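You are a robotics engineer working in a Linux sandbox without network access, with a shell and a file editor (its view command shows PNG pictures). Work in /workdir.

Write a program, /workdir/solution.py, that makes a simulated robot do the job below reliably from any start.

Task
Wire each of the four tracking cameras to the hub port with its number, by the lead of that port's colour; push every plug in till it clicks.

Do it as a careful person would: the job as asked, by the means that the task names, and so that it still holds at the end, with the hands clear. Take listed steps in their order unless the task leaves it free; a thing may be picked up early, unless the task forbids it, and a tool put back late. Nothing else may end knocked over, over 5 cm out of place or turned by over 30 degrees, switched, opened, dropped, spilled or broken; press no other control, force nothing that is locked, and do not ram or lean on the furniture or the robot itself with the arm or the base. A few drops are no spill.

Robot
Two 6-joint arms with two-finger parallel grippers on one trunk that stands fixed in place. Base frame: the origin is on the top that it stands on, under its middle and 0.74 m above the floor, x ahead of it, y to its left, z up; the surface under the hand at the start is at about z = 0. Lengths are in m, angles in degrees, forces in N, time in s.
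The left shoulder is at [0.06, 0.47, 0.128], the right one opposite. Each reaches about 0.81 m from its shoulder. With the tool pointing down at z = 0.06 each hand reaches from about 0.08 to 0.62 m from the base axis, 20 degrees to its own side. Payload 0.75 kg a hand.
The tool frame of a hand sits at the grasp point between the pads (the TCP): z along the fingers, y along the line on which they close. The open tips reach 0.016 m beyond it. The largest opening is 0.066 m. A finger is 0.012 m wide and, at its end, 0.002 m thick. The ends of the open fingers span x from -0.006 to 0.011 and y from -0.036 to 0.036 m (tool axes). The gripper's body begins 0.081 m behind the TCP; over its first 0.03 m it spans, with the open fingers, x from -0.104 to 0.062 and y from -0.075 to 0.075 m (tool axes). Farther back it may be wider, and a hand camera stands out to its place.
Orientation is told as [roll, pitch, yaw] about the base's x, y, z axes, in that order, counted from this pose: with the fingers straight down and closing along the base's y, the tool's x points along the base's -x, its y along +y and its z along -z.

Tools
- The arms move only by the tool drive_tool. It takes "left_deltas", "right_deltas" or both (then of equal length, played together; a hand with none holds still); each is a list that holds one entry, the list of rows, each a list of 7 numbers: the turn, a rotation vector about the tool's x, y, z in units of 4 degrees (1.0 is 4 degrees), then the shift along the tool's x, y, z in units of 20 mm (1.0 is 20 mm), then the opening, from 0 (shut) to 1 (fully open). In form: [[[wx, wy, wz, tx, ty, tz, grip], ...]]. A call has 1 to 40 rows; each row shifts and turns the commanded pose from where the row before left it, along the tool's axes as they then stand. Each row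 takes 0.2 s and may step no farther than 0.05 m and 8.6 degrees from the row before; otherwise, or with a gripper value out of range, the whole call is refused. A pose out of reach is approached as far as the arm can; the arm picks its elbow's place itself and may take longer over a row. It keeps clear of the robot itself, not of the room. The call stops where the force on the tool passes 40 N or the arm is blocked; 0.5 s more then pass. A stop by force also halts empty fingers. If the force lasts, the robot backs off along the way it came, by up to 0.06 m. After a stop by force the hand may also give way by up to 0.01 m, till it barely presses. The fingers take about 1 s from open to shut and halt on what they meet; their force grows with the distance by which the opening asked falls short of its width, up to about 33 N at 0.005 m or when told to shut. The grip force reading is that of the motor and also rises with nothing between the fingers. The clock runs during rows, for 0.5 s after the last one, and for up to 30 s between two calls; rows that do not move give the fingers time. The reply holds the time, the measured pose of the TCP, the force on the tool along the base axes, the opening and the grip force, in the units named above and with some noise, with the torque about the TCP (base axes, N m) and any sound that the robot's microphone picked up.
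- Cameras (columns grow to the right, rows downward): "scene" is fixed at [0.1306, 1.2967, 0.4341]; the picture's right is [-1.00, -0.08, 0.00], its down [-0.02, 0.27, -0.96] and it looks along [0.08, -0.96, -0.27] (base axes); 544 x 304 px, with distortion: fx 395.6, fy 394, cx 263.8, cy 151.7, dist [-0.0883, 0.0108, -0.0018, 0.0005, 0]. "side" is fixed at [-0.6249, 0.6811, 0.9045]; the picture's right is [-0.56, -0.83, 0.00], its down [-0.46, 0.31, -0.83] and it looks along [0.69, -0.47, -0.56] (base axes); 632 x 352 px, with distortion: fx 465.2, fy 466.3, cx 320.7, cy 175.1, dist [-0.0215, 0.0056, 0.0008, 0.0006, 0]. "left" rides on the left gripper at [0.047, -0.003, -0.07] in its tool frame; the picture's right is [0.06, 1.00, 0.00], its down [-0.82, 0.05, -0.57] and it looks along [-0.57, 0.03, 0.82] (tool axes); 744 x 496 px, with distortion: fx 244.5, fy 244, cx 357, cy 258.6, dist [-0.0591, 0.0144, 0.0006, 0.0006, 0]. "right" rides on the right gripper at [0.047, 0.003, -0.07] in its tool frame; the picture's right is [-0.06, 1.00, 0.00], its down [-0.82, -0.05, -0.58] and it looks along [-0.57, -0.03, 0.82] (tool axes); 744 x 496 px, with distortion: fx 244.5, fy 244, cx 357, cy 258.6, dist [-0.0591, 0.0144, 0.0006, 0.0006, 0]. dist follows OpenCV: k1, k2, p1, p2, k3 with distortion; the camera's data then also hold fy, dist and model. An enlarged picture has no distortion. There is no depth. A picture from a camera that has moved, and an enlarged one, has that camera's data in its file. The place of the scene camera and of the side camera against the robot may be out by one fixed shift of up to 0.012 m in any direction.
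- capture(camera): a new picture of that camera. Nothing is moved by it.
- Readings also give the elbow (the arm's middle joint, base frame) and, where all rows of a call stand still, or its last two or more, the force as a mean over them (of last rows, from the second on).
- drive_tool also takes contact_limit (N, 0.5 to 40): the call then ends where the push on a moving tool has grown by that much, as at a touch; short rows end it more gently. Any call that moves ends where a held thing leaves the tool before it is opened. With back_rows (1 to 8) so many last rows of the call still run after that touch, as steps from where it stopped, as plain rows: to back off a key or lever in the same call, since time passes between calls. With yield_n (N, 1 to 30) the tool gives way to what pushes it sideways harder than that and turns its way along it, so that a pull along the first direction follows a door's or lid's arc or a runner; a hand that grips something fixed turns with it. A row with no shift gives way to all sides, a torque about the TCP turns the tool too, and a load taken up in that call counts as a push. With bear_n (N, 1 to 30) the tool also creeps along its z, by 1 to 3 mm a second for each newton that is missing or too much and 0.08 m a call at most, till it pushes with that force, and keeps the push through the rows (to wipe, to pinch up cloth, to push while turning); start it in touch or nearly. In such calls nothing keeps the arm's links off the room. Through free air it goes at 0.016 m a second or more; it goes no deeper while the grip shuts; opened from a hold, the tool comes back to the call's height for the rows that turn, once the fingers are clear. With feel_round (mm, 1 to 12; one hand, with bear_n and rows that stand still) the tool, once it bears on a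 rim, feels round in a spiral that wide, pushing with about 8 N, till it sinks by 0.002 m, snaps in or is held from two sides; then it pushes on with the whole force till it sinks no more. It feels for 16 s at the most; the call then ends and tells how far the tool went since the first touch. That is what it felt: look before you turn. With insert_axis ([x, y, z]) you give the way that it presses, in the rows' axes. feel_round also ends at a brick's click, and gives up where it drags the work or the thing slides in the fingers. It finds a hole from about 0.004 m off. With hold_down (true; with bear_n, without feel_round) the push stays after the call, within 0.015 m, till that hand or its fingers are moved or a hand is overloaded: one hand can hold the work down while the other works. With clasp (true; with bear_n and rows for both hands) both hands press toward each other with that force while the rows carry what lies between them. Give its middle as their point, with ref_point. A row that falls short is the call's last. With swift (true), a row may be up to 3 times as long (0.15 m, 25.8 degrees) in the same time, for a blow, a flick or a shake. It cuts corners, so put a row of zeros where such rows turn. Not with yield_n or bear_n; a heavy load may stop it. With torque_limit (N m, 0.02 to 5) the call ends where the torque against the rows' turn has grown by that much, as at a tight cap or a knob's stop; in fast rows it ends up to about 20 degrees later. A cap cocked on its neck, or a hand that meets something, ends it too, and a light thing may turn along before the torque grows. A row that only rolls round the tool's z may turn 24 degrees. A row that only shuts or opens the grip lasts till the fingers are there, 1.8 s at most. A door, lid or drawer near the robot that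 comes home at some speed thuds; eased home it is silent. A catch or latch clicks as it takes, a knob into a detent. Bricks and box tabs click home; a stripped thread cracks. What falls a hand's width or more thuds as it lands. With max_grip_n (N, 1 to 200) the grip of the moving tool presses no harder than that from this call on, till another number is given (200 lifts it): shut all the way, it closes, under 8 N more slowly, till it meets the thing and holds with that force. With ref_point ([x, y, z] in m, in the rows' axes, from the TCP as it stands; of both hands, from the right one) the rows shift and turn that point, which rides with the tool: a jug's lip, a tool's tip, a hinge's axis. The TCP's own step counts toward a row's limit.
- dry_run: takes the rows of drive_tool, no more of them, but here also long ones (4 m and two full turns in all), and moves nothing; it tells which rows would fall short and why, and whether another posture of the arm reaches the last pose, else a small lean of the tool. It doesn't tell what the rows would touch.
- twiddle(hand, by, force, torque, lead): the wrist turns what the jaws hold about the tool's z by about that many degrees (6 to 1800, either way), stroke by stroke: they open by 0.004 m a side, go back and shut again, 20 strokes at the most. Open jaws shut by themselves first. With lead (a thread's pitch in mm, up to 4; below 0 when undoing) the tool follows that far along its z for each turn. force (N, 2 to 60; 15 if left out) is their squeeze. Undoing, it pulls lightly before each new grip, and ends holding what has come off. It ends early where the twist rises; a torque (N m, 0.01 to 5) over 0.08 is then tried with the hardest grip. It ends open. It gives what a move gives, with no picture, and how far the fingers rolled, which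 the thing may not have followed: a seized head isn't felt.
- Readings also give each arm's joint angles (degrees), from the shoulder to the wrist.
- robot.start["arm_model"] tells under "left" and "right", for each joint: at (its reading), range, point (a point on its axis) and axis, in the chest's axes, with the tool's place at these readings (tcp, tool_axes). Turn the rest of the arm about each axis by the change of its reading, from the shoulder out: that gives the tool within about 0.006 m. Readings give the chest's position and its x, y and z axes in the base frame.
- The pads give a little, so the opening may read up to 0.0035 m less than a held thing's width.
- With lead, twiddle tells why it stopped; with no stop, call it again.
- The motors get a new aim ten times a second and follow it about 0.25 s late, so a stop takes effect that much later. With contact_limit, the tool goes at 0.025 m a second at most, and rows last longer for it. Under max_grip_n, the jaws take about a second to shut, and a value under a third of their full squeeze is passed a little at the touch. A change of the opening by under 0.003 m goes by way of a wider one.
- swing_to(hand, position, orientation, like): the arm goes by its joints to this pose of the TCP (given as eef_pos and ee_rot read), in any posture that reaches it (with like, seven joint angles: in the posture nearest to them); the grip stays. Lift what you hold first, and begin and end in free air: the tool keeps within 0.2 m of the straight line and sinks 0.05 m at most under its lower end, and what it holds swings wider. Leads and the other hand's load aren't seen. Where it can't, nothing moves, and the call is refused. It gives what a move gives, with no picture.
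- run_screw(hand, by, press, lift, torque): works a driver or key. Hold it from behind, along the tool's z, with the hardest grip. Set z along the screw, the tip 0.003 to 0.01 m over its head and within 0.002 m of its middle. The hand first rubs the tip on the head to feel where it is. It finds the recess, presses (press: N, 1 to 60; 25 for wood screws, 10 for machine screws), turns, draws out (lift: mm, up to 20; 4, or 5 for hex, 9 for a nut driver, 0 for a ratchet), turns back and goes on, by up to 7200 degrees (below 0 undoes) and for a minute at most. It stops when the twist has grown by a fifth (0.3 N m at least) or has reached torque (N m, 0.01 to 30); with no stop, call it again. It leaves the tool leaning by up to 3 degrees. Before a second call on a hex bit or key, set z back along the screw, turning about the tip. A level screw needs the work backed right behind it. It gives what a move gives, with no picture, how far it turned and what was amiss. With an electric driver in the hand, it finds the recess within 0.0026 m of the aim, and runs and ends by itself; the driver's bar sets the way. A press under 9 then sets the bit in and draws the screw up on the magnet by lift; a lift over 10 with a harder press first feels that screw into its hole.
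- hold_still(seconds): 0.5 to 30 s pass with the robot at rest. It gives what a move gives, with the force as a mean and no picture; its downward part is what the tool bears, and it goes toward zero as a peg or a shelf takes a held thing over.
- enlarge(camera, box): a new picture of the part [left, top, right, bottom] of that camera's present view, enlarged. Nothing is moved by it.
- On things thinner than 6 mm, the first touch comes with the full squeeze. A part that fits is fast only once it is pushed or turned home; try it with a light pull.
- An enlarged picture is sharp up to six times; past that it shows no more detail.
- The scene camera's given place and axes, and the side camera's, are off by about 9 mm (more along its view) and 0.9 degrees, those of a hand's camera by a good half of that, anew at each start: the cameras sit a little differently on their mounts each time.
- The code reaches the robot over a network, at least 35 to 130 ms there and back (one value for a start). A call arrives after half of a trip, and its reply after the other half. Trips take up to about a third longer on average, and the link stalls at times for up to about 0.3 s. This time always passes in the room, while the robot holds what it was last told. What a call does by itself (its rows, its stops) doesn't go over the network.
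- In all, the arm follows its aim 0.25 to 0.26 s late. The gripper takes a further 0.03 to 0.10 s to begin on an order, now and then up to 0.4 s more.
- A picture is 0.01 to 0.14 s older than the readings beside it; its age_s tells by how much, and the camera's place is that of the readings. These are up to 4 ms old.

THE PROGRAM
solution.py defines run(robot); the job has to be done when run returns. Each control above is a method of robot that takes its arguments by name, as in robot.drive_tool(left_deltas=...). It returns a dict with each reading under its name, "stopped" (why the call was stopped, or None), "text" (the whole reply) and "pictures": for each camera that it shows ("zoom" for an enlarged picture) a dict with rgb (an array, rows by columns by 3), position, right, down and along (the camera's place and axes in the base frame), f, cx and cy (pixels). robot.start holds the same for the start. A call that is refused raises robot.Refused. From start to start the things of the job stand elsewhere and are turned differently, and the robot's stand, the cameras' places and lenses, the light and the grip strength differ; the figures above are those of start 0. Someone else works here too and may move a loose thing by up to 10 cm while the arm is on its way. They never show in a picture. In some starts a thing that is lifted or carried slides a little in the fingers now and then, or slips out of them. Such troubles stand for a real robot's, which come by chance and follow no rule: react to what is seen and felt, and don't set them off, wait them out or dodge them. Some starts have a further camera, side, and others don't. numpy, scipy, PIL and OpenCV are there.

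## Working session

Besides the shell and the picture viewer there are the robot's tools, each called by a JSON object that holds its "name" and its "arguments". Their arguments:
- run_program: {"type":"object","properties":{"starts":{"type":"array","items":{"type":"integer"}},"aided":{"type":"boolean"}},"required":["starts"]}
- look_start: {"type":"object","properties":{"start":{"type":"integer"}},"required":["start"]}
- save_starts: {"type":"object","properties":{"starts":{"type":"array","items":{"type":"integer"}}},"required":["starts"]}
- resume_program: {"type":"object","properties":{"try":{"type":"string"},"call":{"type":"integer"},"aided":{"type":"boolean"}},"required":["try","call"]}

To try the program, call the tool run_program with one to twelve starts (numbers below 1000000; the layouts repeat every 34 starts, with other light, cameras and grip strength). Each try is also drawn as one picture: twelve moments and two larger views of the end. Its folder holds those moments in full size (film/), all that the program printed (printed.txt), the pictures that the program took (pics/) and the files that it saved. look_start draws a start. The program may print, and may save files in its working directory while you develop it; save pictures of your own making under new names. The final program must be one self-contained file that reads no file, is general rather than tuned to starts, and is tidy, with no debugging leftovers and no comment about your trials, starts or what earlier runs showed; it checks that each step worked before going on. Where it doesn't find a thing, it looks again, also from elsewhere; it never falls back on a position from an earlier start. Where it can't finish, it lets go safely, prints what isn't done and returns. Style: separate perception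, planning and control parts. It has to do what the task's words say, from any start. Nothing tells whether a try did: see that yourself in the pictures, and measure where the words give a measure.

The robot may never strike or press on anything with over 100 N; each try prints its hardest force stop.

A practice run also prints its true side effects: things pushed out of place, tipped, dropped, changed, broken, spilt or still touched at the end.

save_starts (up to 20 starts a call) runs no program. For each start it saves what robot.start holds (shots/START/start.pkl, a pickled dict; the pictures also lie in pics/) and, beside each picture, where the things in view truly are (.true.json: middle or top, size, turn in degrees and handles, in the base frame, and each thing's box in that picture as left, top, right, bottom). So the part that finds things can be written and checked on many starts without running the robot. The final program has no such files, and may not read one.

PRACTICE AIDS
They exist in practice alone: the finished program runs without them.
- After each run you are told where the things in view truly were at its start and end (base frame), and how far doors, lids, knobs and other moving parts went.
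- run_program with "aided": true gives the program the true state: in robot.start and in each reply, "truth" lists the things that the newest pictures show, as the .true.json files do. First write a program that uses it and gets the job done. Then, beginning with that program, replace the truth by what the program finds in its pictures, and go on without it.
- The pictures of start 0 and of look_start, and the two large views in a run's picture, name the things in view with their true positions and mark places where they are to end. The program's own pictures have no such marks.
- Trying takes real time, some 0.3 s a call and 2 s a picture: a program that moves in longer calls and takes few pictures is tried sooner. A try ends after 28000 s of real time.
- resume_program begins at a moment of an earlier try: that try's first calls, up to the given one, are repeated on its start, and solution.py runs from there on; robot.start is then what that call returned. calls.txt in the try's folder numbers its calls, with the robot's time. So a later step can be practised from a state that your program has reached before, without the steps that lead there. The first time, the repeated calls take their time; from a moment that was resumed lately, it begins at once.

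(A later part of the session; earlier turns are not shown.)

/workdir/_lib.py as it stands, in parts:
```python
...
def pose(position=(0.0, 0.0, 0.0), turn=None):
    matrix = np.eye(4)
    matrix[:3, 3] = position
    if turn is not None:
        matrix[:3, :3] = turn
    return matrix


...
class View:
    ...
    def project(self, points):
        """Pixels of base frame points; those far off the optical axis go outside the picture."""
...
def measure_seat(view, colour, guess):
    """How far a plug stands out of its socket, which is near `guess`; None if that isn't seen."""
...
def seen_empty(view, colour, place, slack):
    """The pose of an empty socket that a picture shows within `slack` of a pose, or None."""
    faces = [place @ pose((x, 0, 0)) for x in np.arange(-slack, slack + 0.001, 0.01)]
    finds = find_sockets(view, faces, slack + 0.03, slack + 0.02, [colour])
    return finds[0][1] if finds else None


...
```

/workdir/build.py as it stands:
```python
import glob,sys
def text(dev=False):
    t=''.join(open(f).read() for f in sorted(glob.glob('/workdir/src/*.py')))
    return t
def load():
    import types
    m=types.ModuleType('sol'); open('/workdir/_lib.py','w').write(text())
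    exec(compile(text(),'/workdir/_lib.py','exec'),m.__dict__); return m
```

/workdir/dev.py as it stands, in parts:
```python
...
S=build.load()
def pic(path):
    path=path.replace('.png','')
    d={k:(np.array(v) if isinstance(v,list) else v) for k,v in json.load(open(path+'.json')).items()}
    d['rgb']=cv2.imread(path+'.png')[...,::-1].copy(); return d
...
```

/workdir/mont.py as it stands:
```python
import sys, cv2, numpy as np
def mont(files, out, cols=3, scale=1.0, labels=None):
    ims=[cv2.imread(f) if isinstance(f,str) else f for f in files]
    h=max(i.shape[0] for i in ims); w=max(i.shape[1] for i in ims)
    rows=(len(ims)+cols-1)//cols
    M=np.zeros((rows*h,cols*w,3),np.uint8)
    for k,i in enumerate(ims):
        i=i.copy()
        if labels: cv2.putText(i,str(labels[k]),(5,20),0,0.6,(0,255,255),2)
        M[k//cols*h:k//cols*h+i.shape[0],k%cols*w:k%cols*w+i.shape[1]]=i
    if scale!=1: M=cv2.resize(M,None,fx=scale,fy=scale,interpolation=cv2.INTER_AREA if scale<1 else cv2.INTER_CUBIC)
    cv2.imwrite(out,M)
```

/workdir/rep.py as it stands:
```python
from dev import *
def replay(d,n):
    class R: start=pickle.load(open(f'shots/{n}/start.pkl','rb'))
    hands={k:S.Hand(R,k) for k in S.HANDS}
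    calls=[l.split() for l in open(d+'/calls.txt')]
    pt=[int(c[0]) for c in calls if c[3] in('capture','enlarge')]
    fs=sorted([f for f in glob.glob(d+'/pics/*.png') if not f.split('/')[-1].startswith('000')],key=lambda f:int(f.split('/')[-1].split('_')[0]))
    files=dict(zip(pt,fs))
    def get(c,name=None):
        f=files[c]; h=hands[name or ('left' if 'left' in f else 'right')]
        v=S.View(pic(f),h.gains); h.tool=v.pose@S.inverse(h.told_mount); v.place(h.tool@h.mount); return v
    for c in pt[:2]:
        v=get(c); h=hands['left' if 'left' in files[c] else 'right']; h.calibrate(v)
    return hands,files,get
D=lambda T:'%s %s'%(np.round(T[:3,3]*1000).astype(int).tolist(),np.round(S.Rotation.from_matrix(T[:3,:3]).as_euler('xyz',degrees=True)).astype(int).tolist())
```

View /workdir/v/a.png

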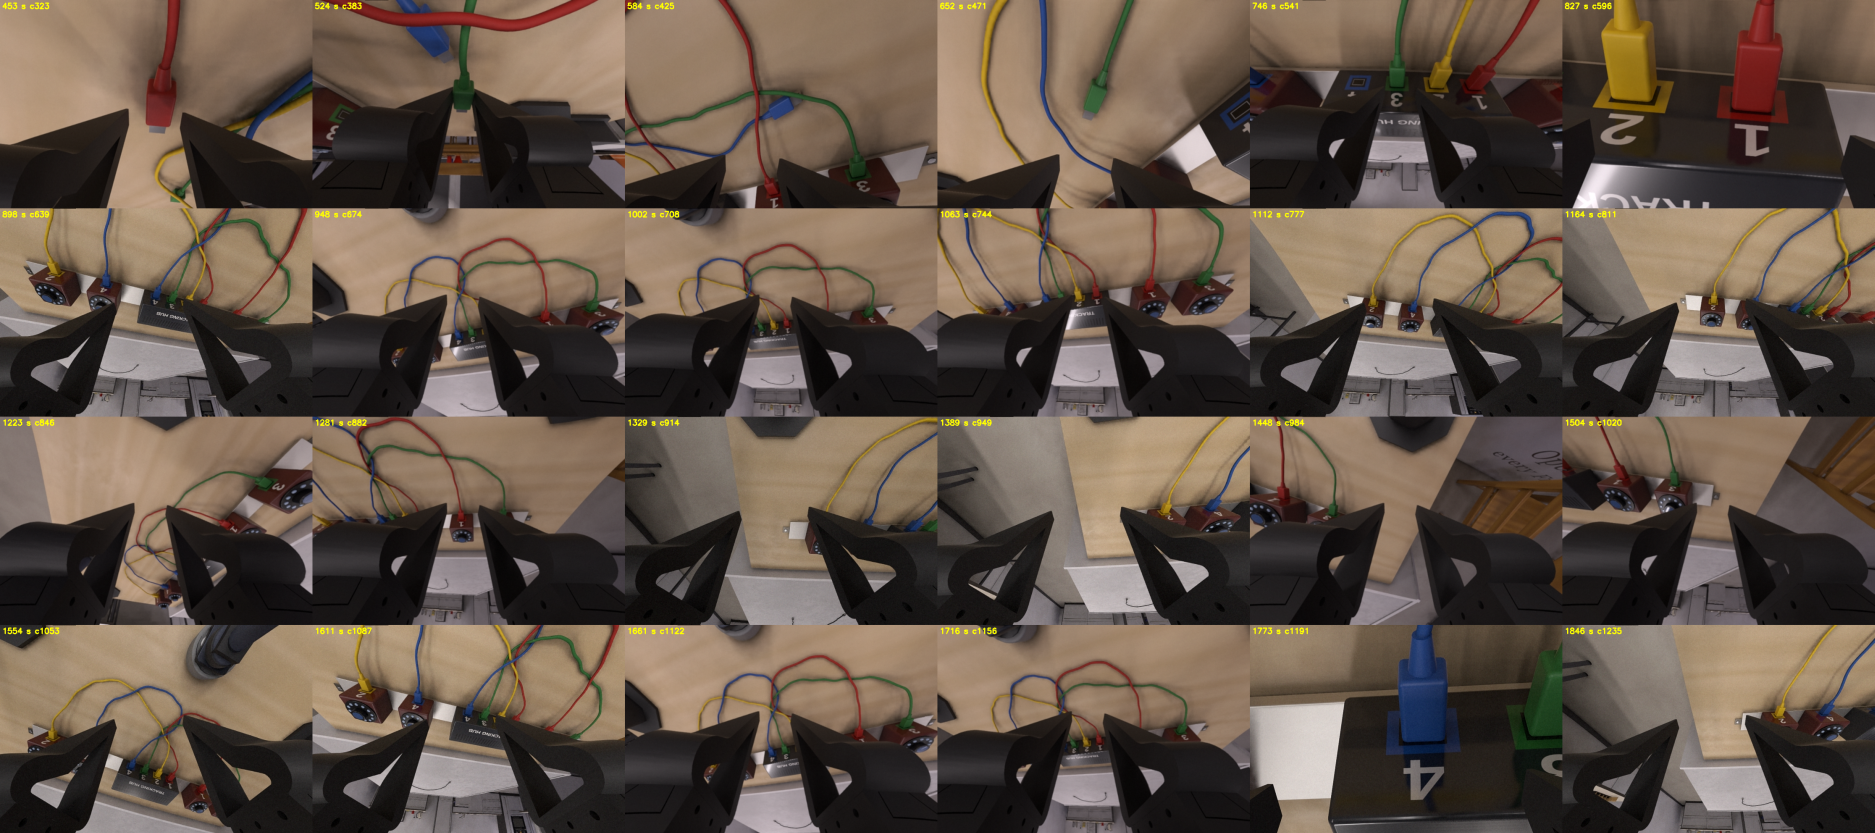

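View /workdir/runs/048_start980176/film.png

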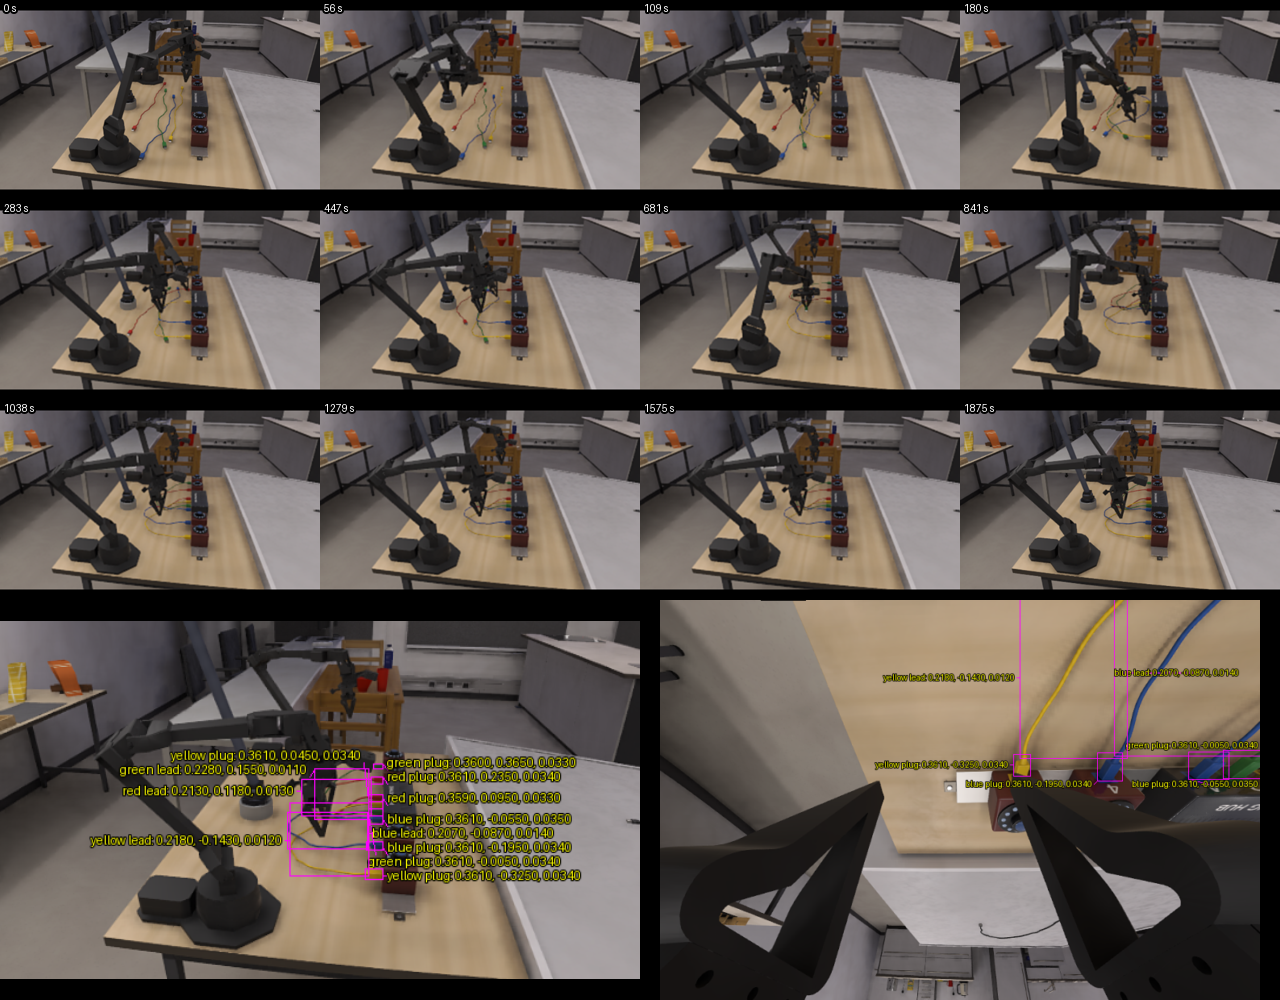

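```bash
cd /workdir && sed -n '586,640p' runs/048_start980176/calls.txt | awk '{printf "%s:%s:%s ", $1,$2,substr($4,1,3)}'; echo; cat > t4.py <<'E'
from dev import *
import os
d='runs/048_start980176'
calls=[l.split() for l in open(d+'/calls.txt')]
pt=[(int(c[0]),float(c[1]),c[3]) for c in calls if c[3] in('capture','enlarge')]
fs=sorted([f for f in glob.glob(d+'/pics/*.png') if not f.split('/')[-1].startswith('000')],key=lambda f:int(f.split('/')[-1].split('_')[0]))
idx=[i for i,p in enumerate(pt) if (586<=p[0]<=632 or p[0]>1180 and p[2]=='enlarge')][:20]
for i in idx:
    p=pic(fs[i]); print(pt[i],np.round(p['position'],3))
mont([cv2.resize(cv2.imread(fs[i]),(744,496)) for i in idx],'v/a.png',5,0.5,['%d s c%d'%(pt[i][1],pt[i][0]) for i in idx])
E
python3 t4.py
```

```text
586:811.9:dri 587:812.9:dri 588:814.1:dri 589:814.2:cap 590:817.9:dri 591:822.5:dri 592:822.6:enl 593:824.6:dri 594:824.7:enl 595:827.0:dri 596:827.1:enl 597:829.7:dri 598:829.8:enl 599:832.4:dri 600:832.5:enl 601:834.9:dri 602:837.9:dri 603:838.0:enl 604:840.6:dri 605:840.7:enl 606:843.5:dri 607:843.6:enl 608:847.4:dri 609:851.2:dri 610:852.4:dri 611:853.4:dri 612:854.2:dri 613:855.0:dri 614:856.2:dri 615:857.5:dri 616:858.7:dri 617:861.5:dri 618:861.6:cap 619:863.6:dri 620:863.7:cap 621:867.4:dri 622:867.5:cap 623:871.2:dri 624:873.2:dri 625:873.4:cap 626:875.5:dri 627:875.6:cap 628:879.3:dri 629:879.4:cap 630:883.3:dri 631:886.7:dri 632:886.8:cap 633:888.9:dri 634:889.0:cap 635:891.0:dri 636:891.1:cap 637:894.9:dri 638:898.1:dri 639:898.2:cap 640:900.4:dri 
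(589, 814.2, 'capture') [ 0.259 -0.062  0.104]
(592, 822.6, 'enlarge') [ 0.29  -0.002  0.17 ]
(594, 824.7, 'enlarge') [0.286 0.046 0.162]
(596, 827.1, 'enlarge') [0.291 0.088 0.173]
(598, 829.8, 'enlarge') [0.29  0.236 0.168]
(600, 832.5, 'enlarge') [0.293 0.359 0.168]
(603, 838.0, 'enlarge') [ 0.288 -0.324  0.172]
(605, 840.7, 'enlarge') [ 0.289 -0.193  0.171]
(607, 843.6, 'enlarge') [ 0.275 -0.058  0.156]
(618, 861.6, 'capture') [0.207 0.31  0.29 ]
(620, 863.7, 'capture') [0.116 0.318 0.282]
(622, 867.5, 'capture') [0.093 0.313 0.292]
(625, 873.4, 'capture') [ 0.187 -0.319  0.278]
(627, 875.6, 'capture') [ 0.121 -0.31   0.284]
(629, 879.4, 'capture') [ 0.092 -0.314  0.291]
(632, 886.8, 'capture') [0.202 0.114 0.279]
(1182, 1760.8, 'enlarge') [0.29  0.235 0.173]
(1184, 1763.3, 'enlarge') [0.293 0.362 0.167]
(1187, 1768.2, 'enlarge') [ 0.289 -0.321  0.172]
(1189, 1770.9, 'enlarge') [ 0.288 -0.194  0.171]
```

View /workdir/v/a.png

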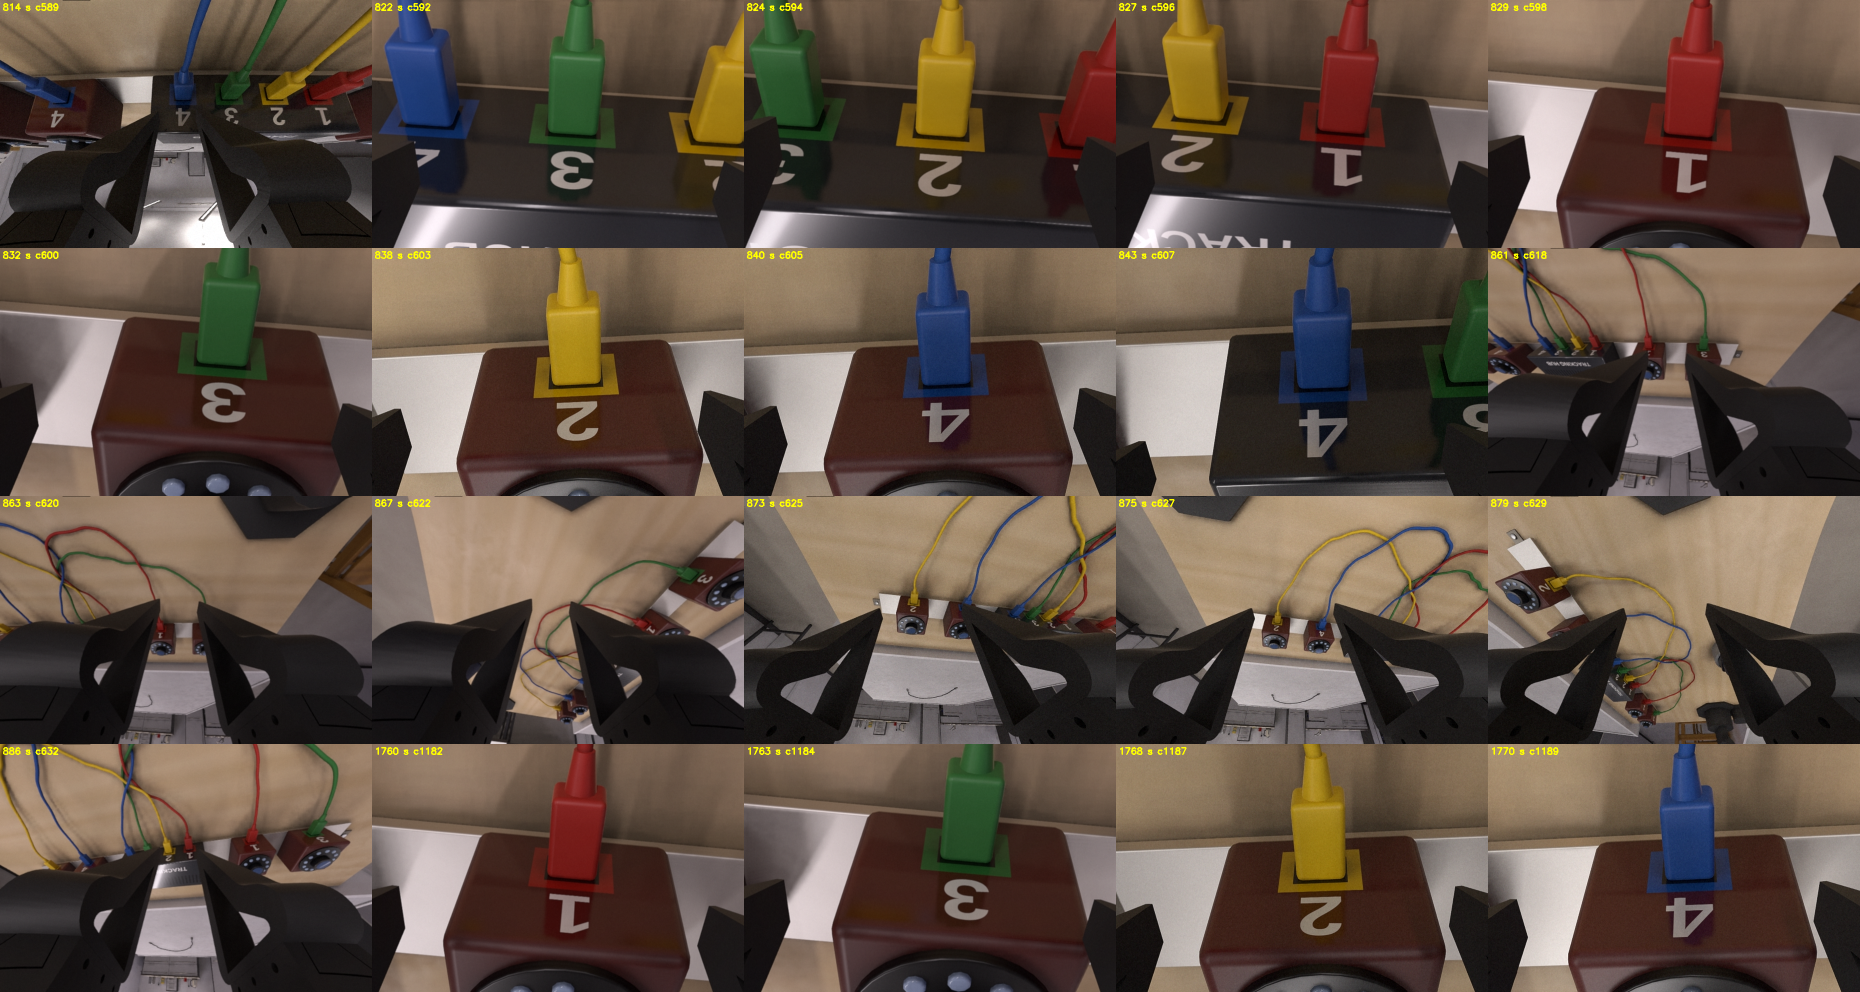

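{"name": "save_starts", "arguments": {"starts": [980176]}}

```text
shots/980176: start.pkl, pics/000_scene.true.json, pics/000_right.true.json, pics/000_left.true.json, pics/000_side.true.json
```

```bash
cd /workdir && cat > t5.py <<'E'
from rep import *
hands,files,get=replay('runs/048_start980176',980176)
for c,col,h in ((592,'green','left'),(594,'yellow','left'),(596,'red','left'),(598,'red','left'),(600,'green','left'),(1182,'red','left'),(1184,'green','left'),(607,'blue','right')):
    v=get(c,h)
    # the place on which the enlarged picture is centred
    xs=np.arange(0.35,0.41,0.001); best=None
    g=np.array([(x,y,z) for x in xs for y in v.eye[1]+np.arange(-0.02,0.02,0.001) for z in (0.024,0.03,0.036)])
    e=np.linalg.norm(v.project(g)-(v.width/2,v.height/2),axis=1)
    out=[]
    for z in (0.024,0.03,0.036):
        m=g[:,2]==z; p=g[m][np.argmin(e[m])]; G=S.pose(p)
        gap=S.measure_seat(v,col,G)
        out.append((np.round(p*1000).astype(int).tolist(),S.seen_empty(v,col,G,0.01) is not None,None if gap is None else round(float(gap)*1000,1)))
    print(c,col,out)
E
python3 t5.py; sed -n '1176,1206p' runs/048_start980176/calls.txt | awk '{printf "%s:%s:%s ", $1,$2,substr($4,1,3)}'
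```

```text
592 green [([384, -8, 24], False, 0.2), ([380, -8, 30], False, 0.2), ([376, -8, 36], False, 0.2)]
594 yellow [([385, 42, 24], False, 0.5), ([380, 42, 30], False, 0.5), ([376, 43, 36], False, 0.5)]
596 red [([386, 82, 24], False, 0.3), ([382, 83, 30], False, None), ([378, 83, 36], False, None)]
598 red [([384, 231, 24], False, 0.2), ([380, 231, 30], False, 0.2), ([377, 231, 36], False, 0.2)]
600 green [([391, 354, 24], False, 0.4), ([387, 354, 30], False, None), ([383, 355, 36], False, None)]
1182 red [([384, 231, 24], False, 0.2), ([381, 231, 30], False, 0.2), ([377, 231, 36], False, 0.2)]
1184 green [([391, 355, 24], False, None), ([387, 355, 30], False, 0.2), ([383, 355, 36], False, 0.2)]
607 blue [([375, -62, 24], False, 0.2), ([371, -62, 30], False, 0.2), ([366, -62, 36], False, 0.2)]
1176:1750.8:dri 1177:1755.2:dri 1178:1755.3:enl 1179:1757.6:dri 1180:1757.7:enl 1181:1760.7:dri 1182:1760.8:enl 1183:1763.2:dri 1184:1763.3:enl 1185:1765.7:dri 1186:1768.1:dri 1187:1768.2:enl 1188:1770.8:dri 1189:1770.9:enl 1190:1773.5:dri 1191:1773.6:enl 1192:1777.5:dri 1193:1780.1:dri 1194:1781.3:dri 1195:1782.3:dri 1196:1783.2:dri 1197:1784.5:dri 1198:1785.7:dri 1199:1786.9:dri 1200:1788.1:dri 1201:1790.3:dri 1202:1790.5:cap 1203:1792.7:dri 1204:1792.8:cap 1205:1796.6:dri 1206:1796.7:cap 
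```

```bash
cd /workdir && cmp solution.py runs/048_start550695/solution.py && echo identical; grep -n -i "debug\|trial\|pickle\|open(\|todo\|earlier run" solution.py; grep -n "^import\|^from\|print(" solution.py; wc -l solution.py
```

```text
identical
333:    """Likely poses of sockets of a colour on the given trial faces, best first."""
369:    """The sockets that a picture shows clearly near the trial faces, as (colour, pose)."""
9:import itertools
10:import re
12:import cv2
13:import numpy as np
14:from scipy.sparse.csgraph import dijkstra
15:from scipy.spatial.transform import Rotation
2150:                print(f"Not done: the {colour} lead has {filled} of its 2 plugs in.")
2152:            print(f"Not sure: a {socket.colour} plug was not seen to be all the way in.")
2160:        print("Stopped, as the robot refused a call:", refusal)
2162 solution.py
```

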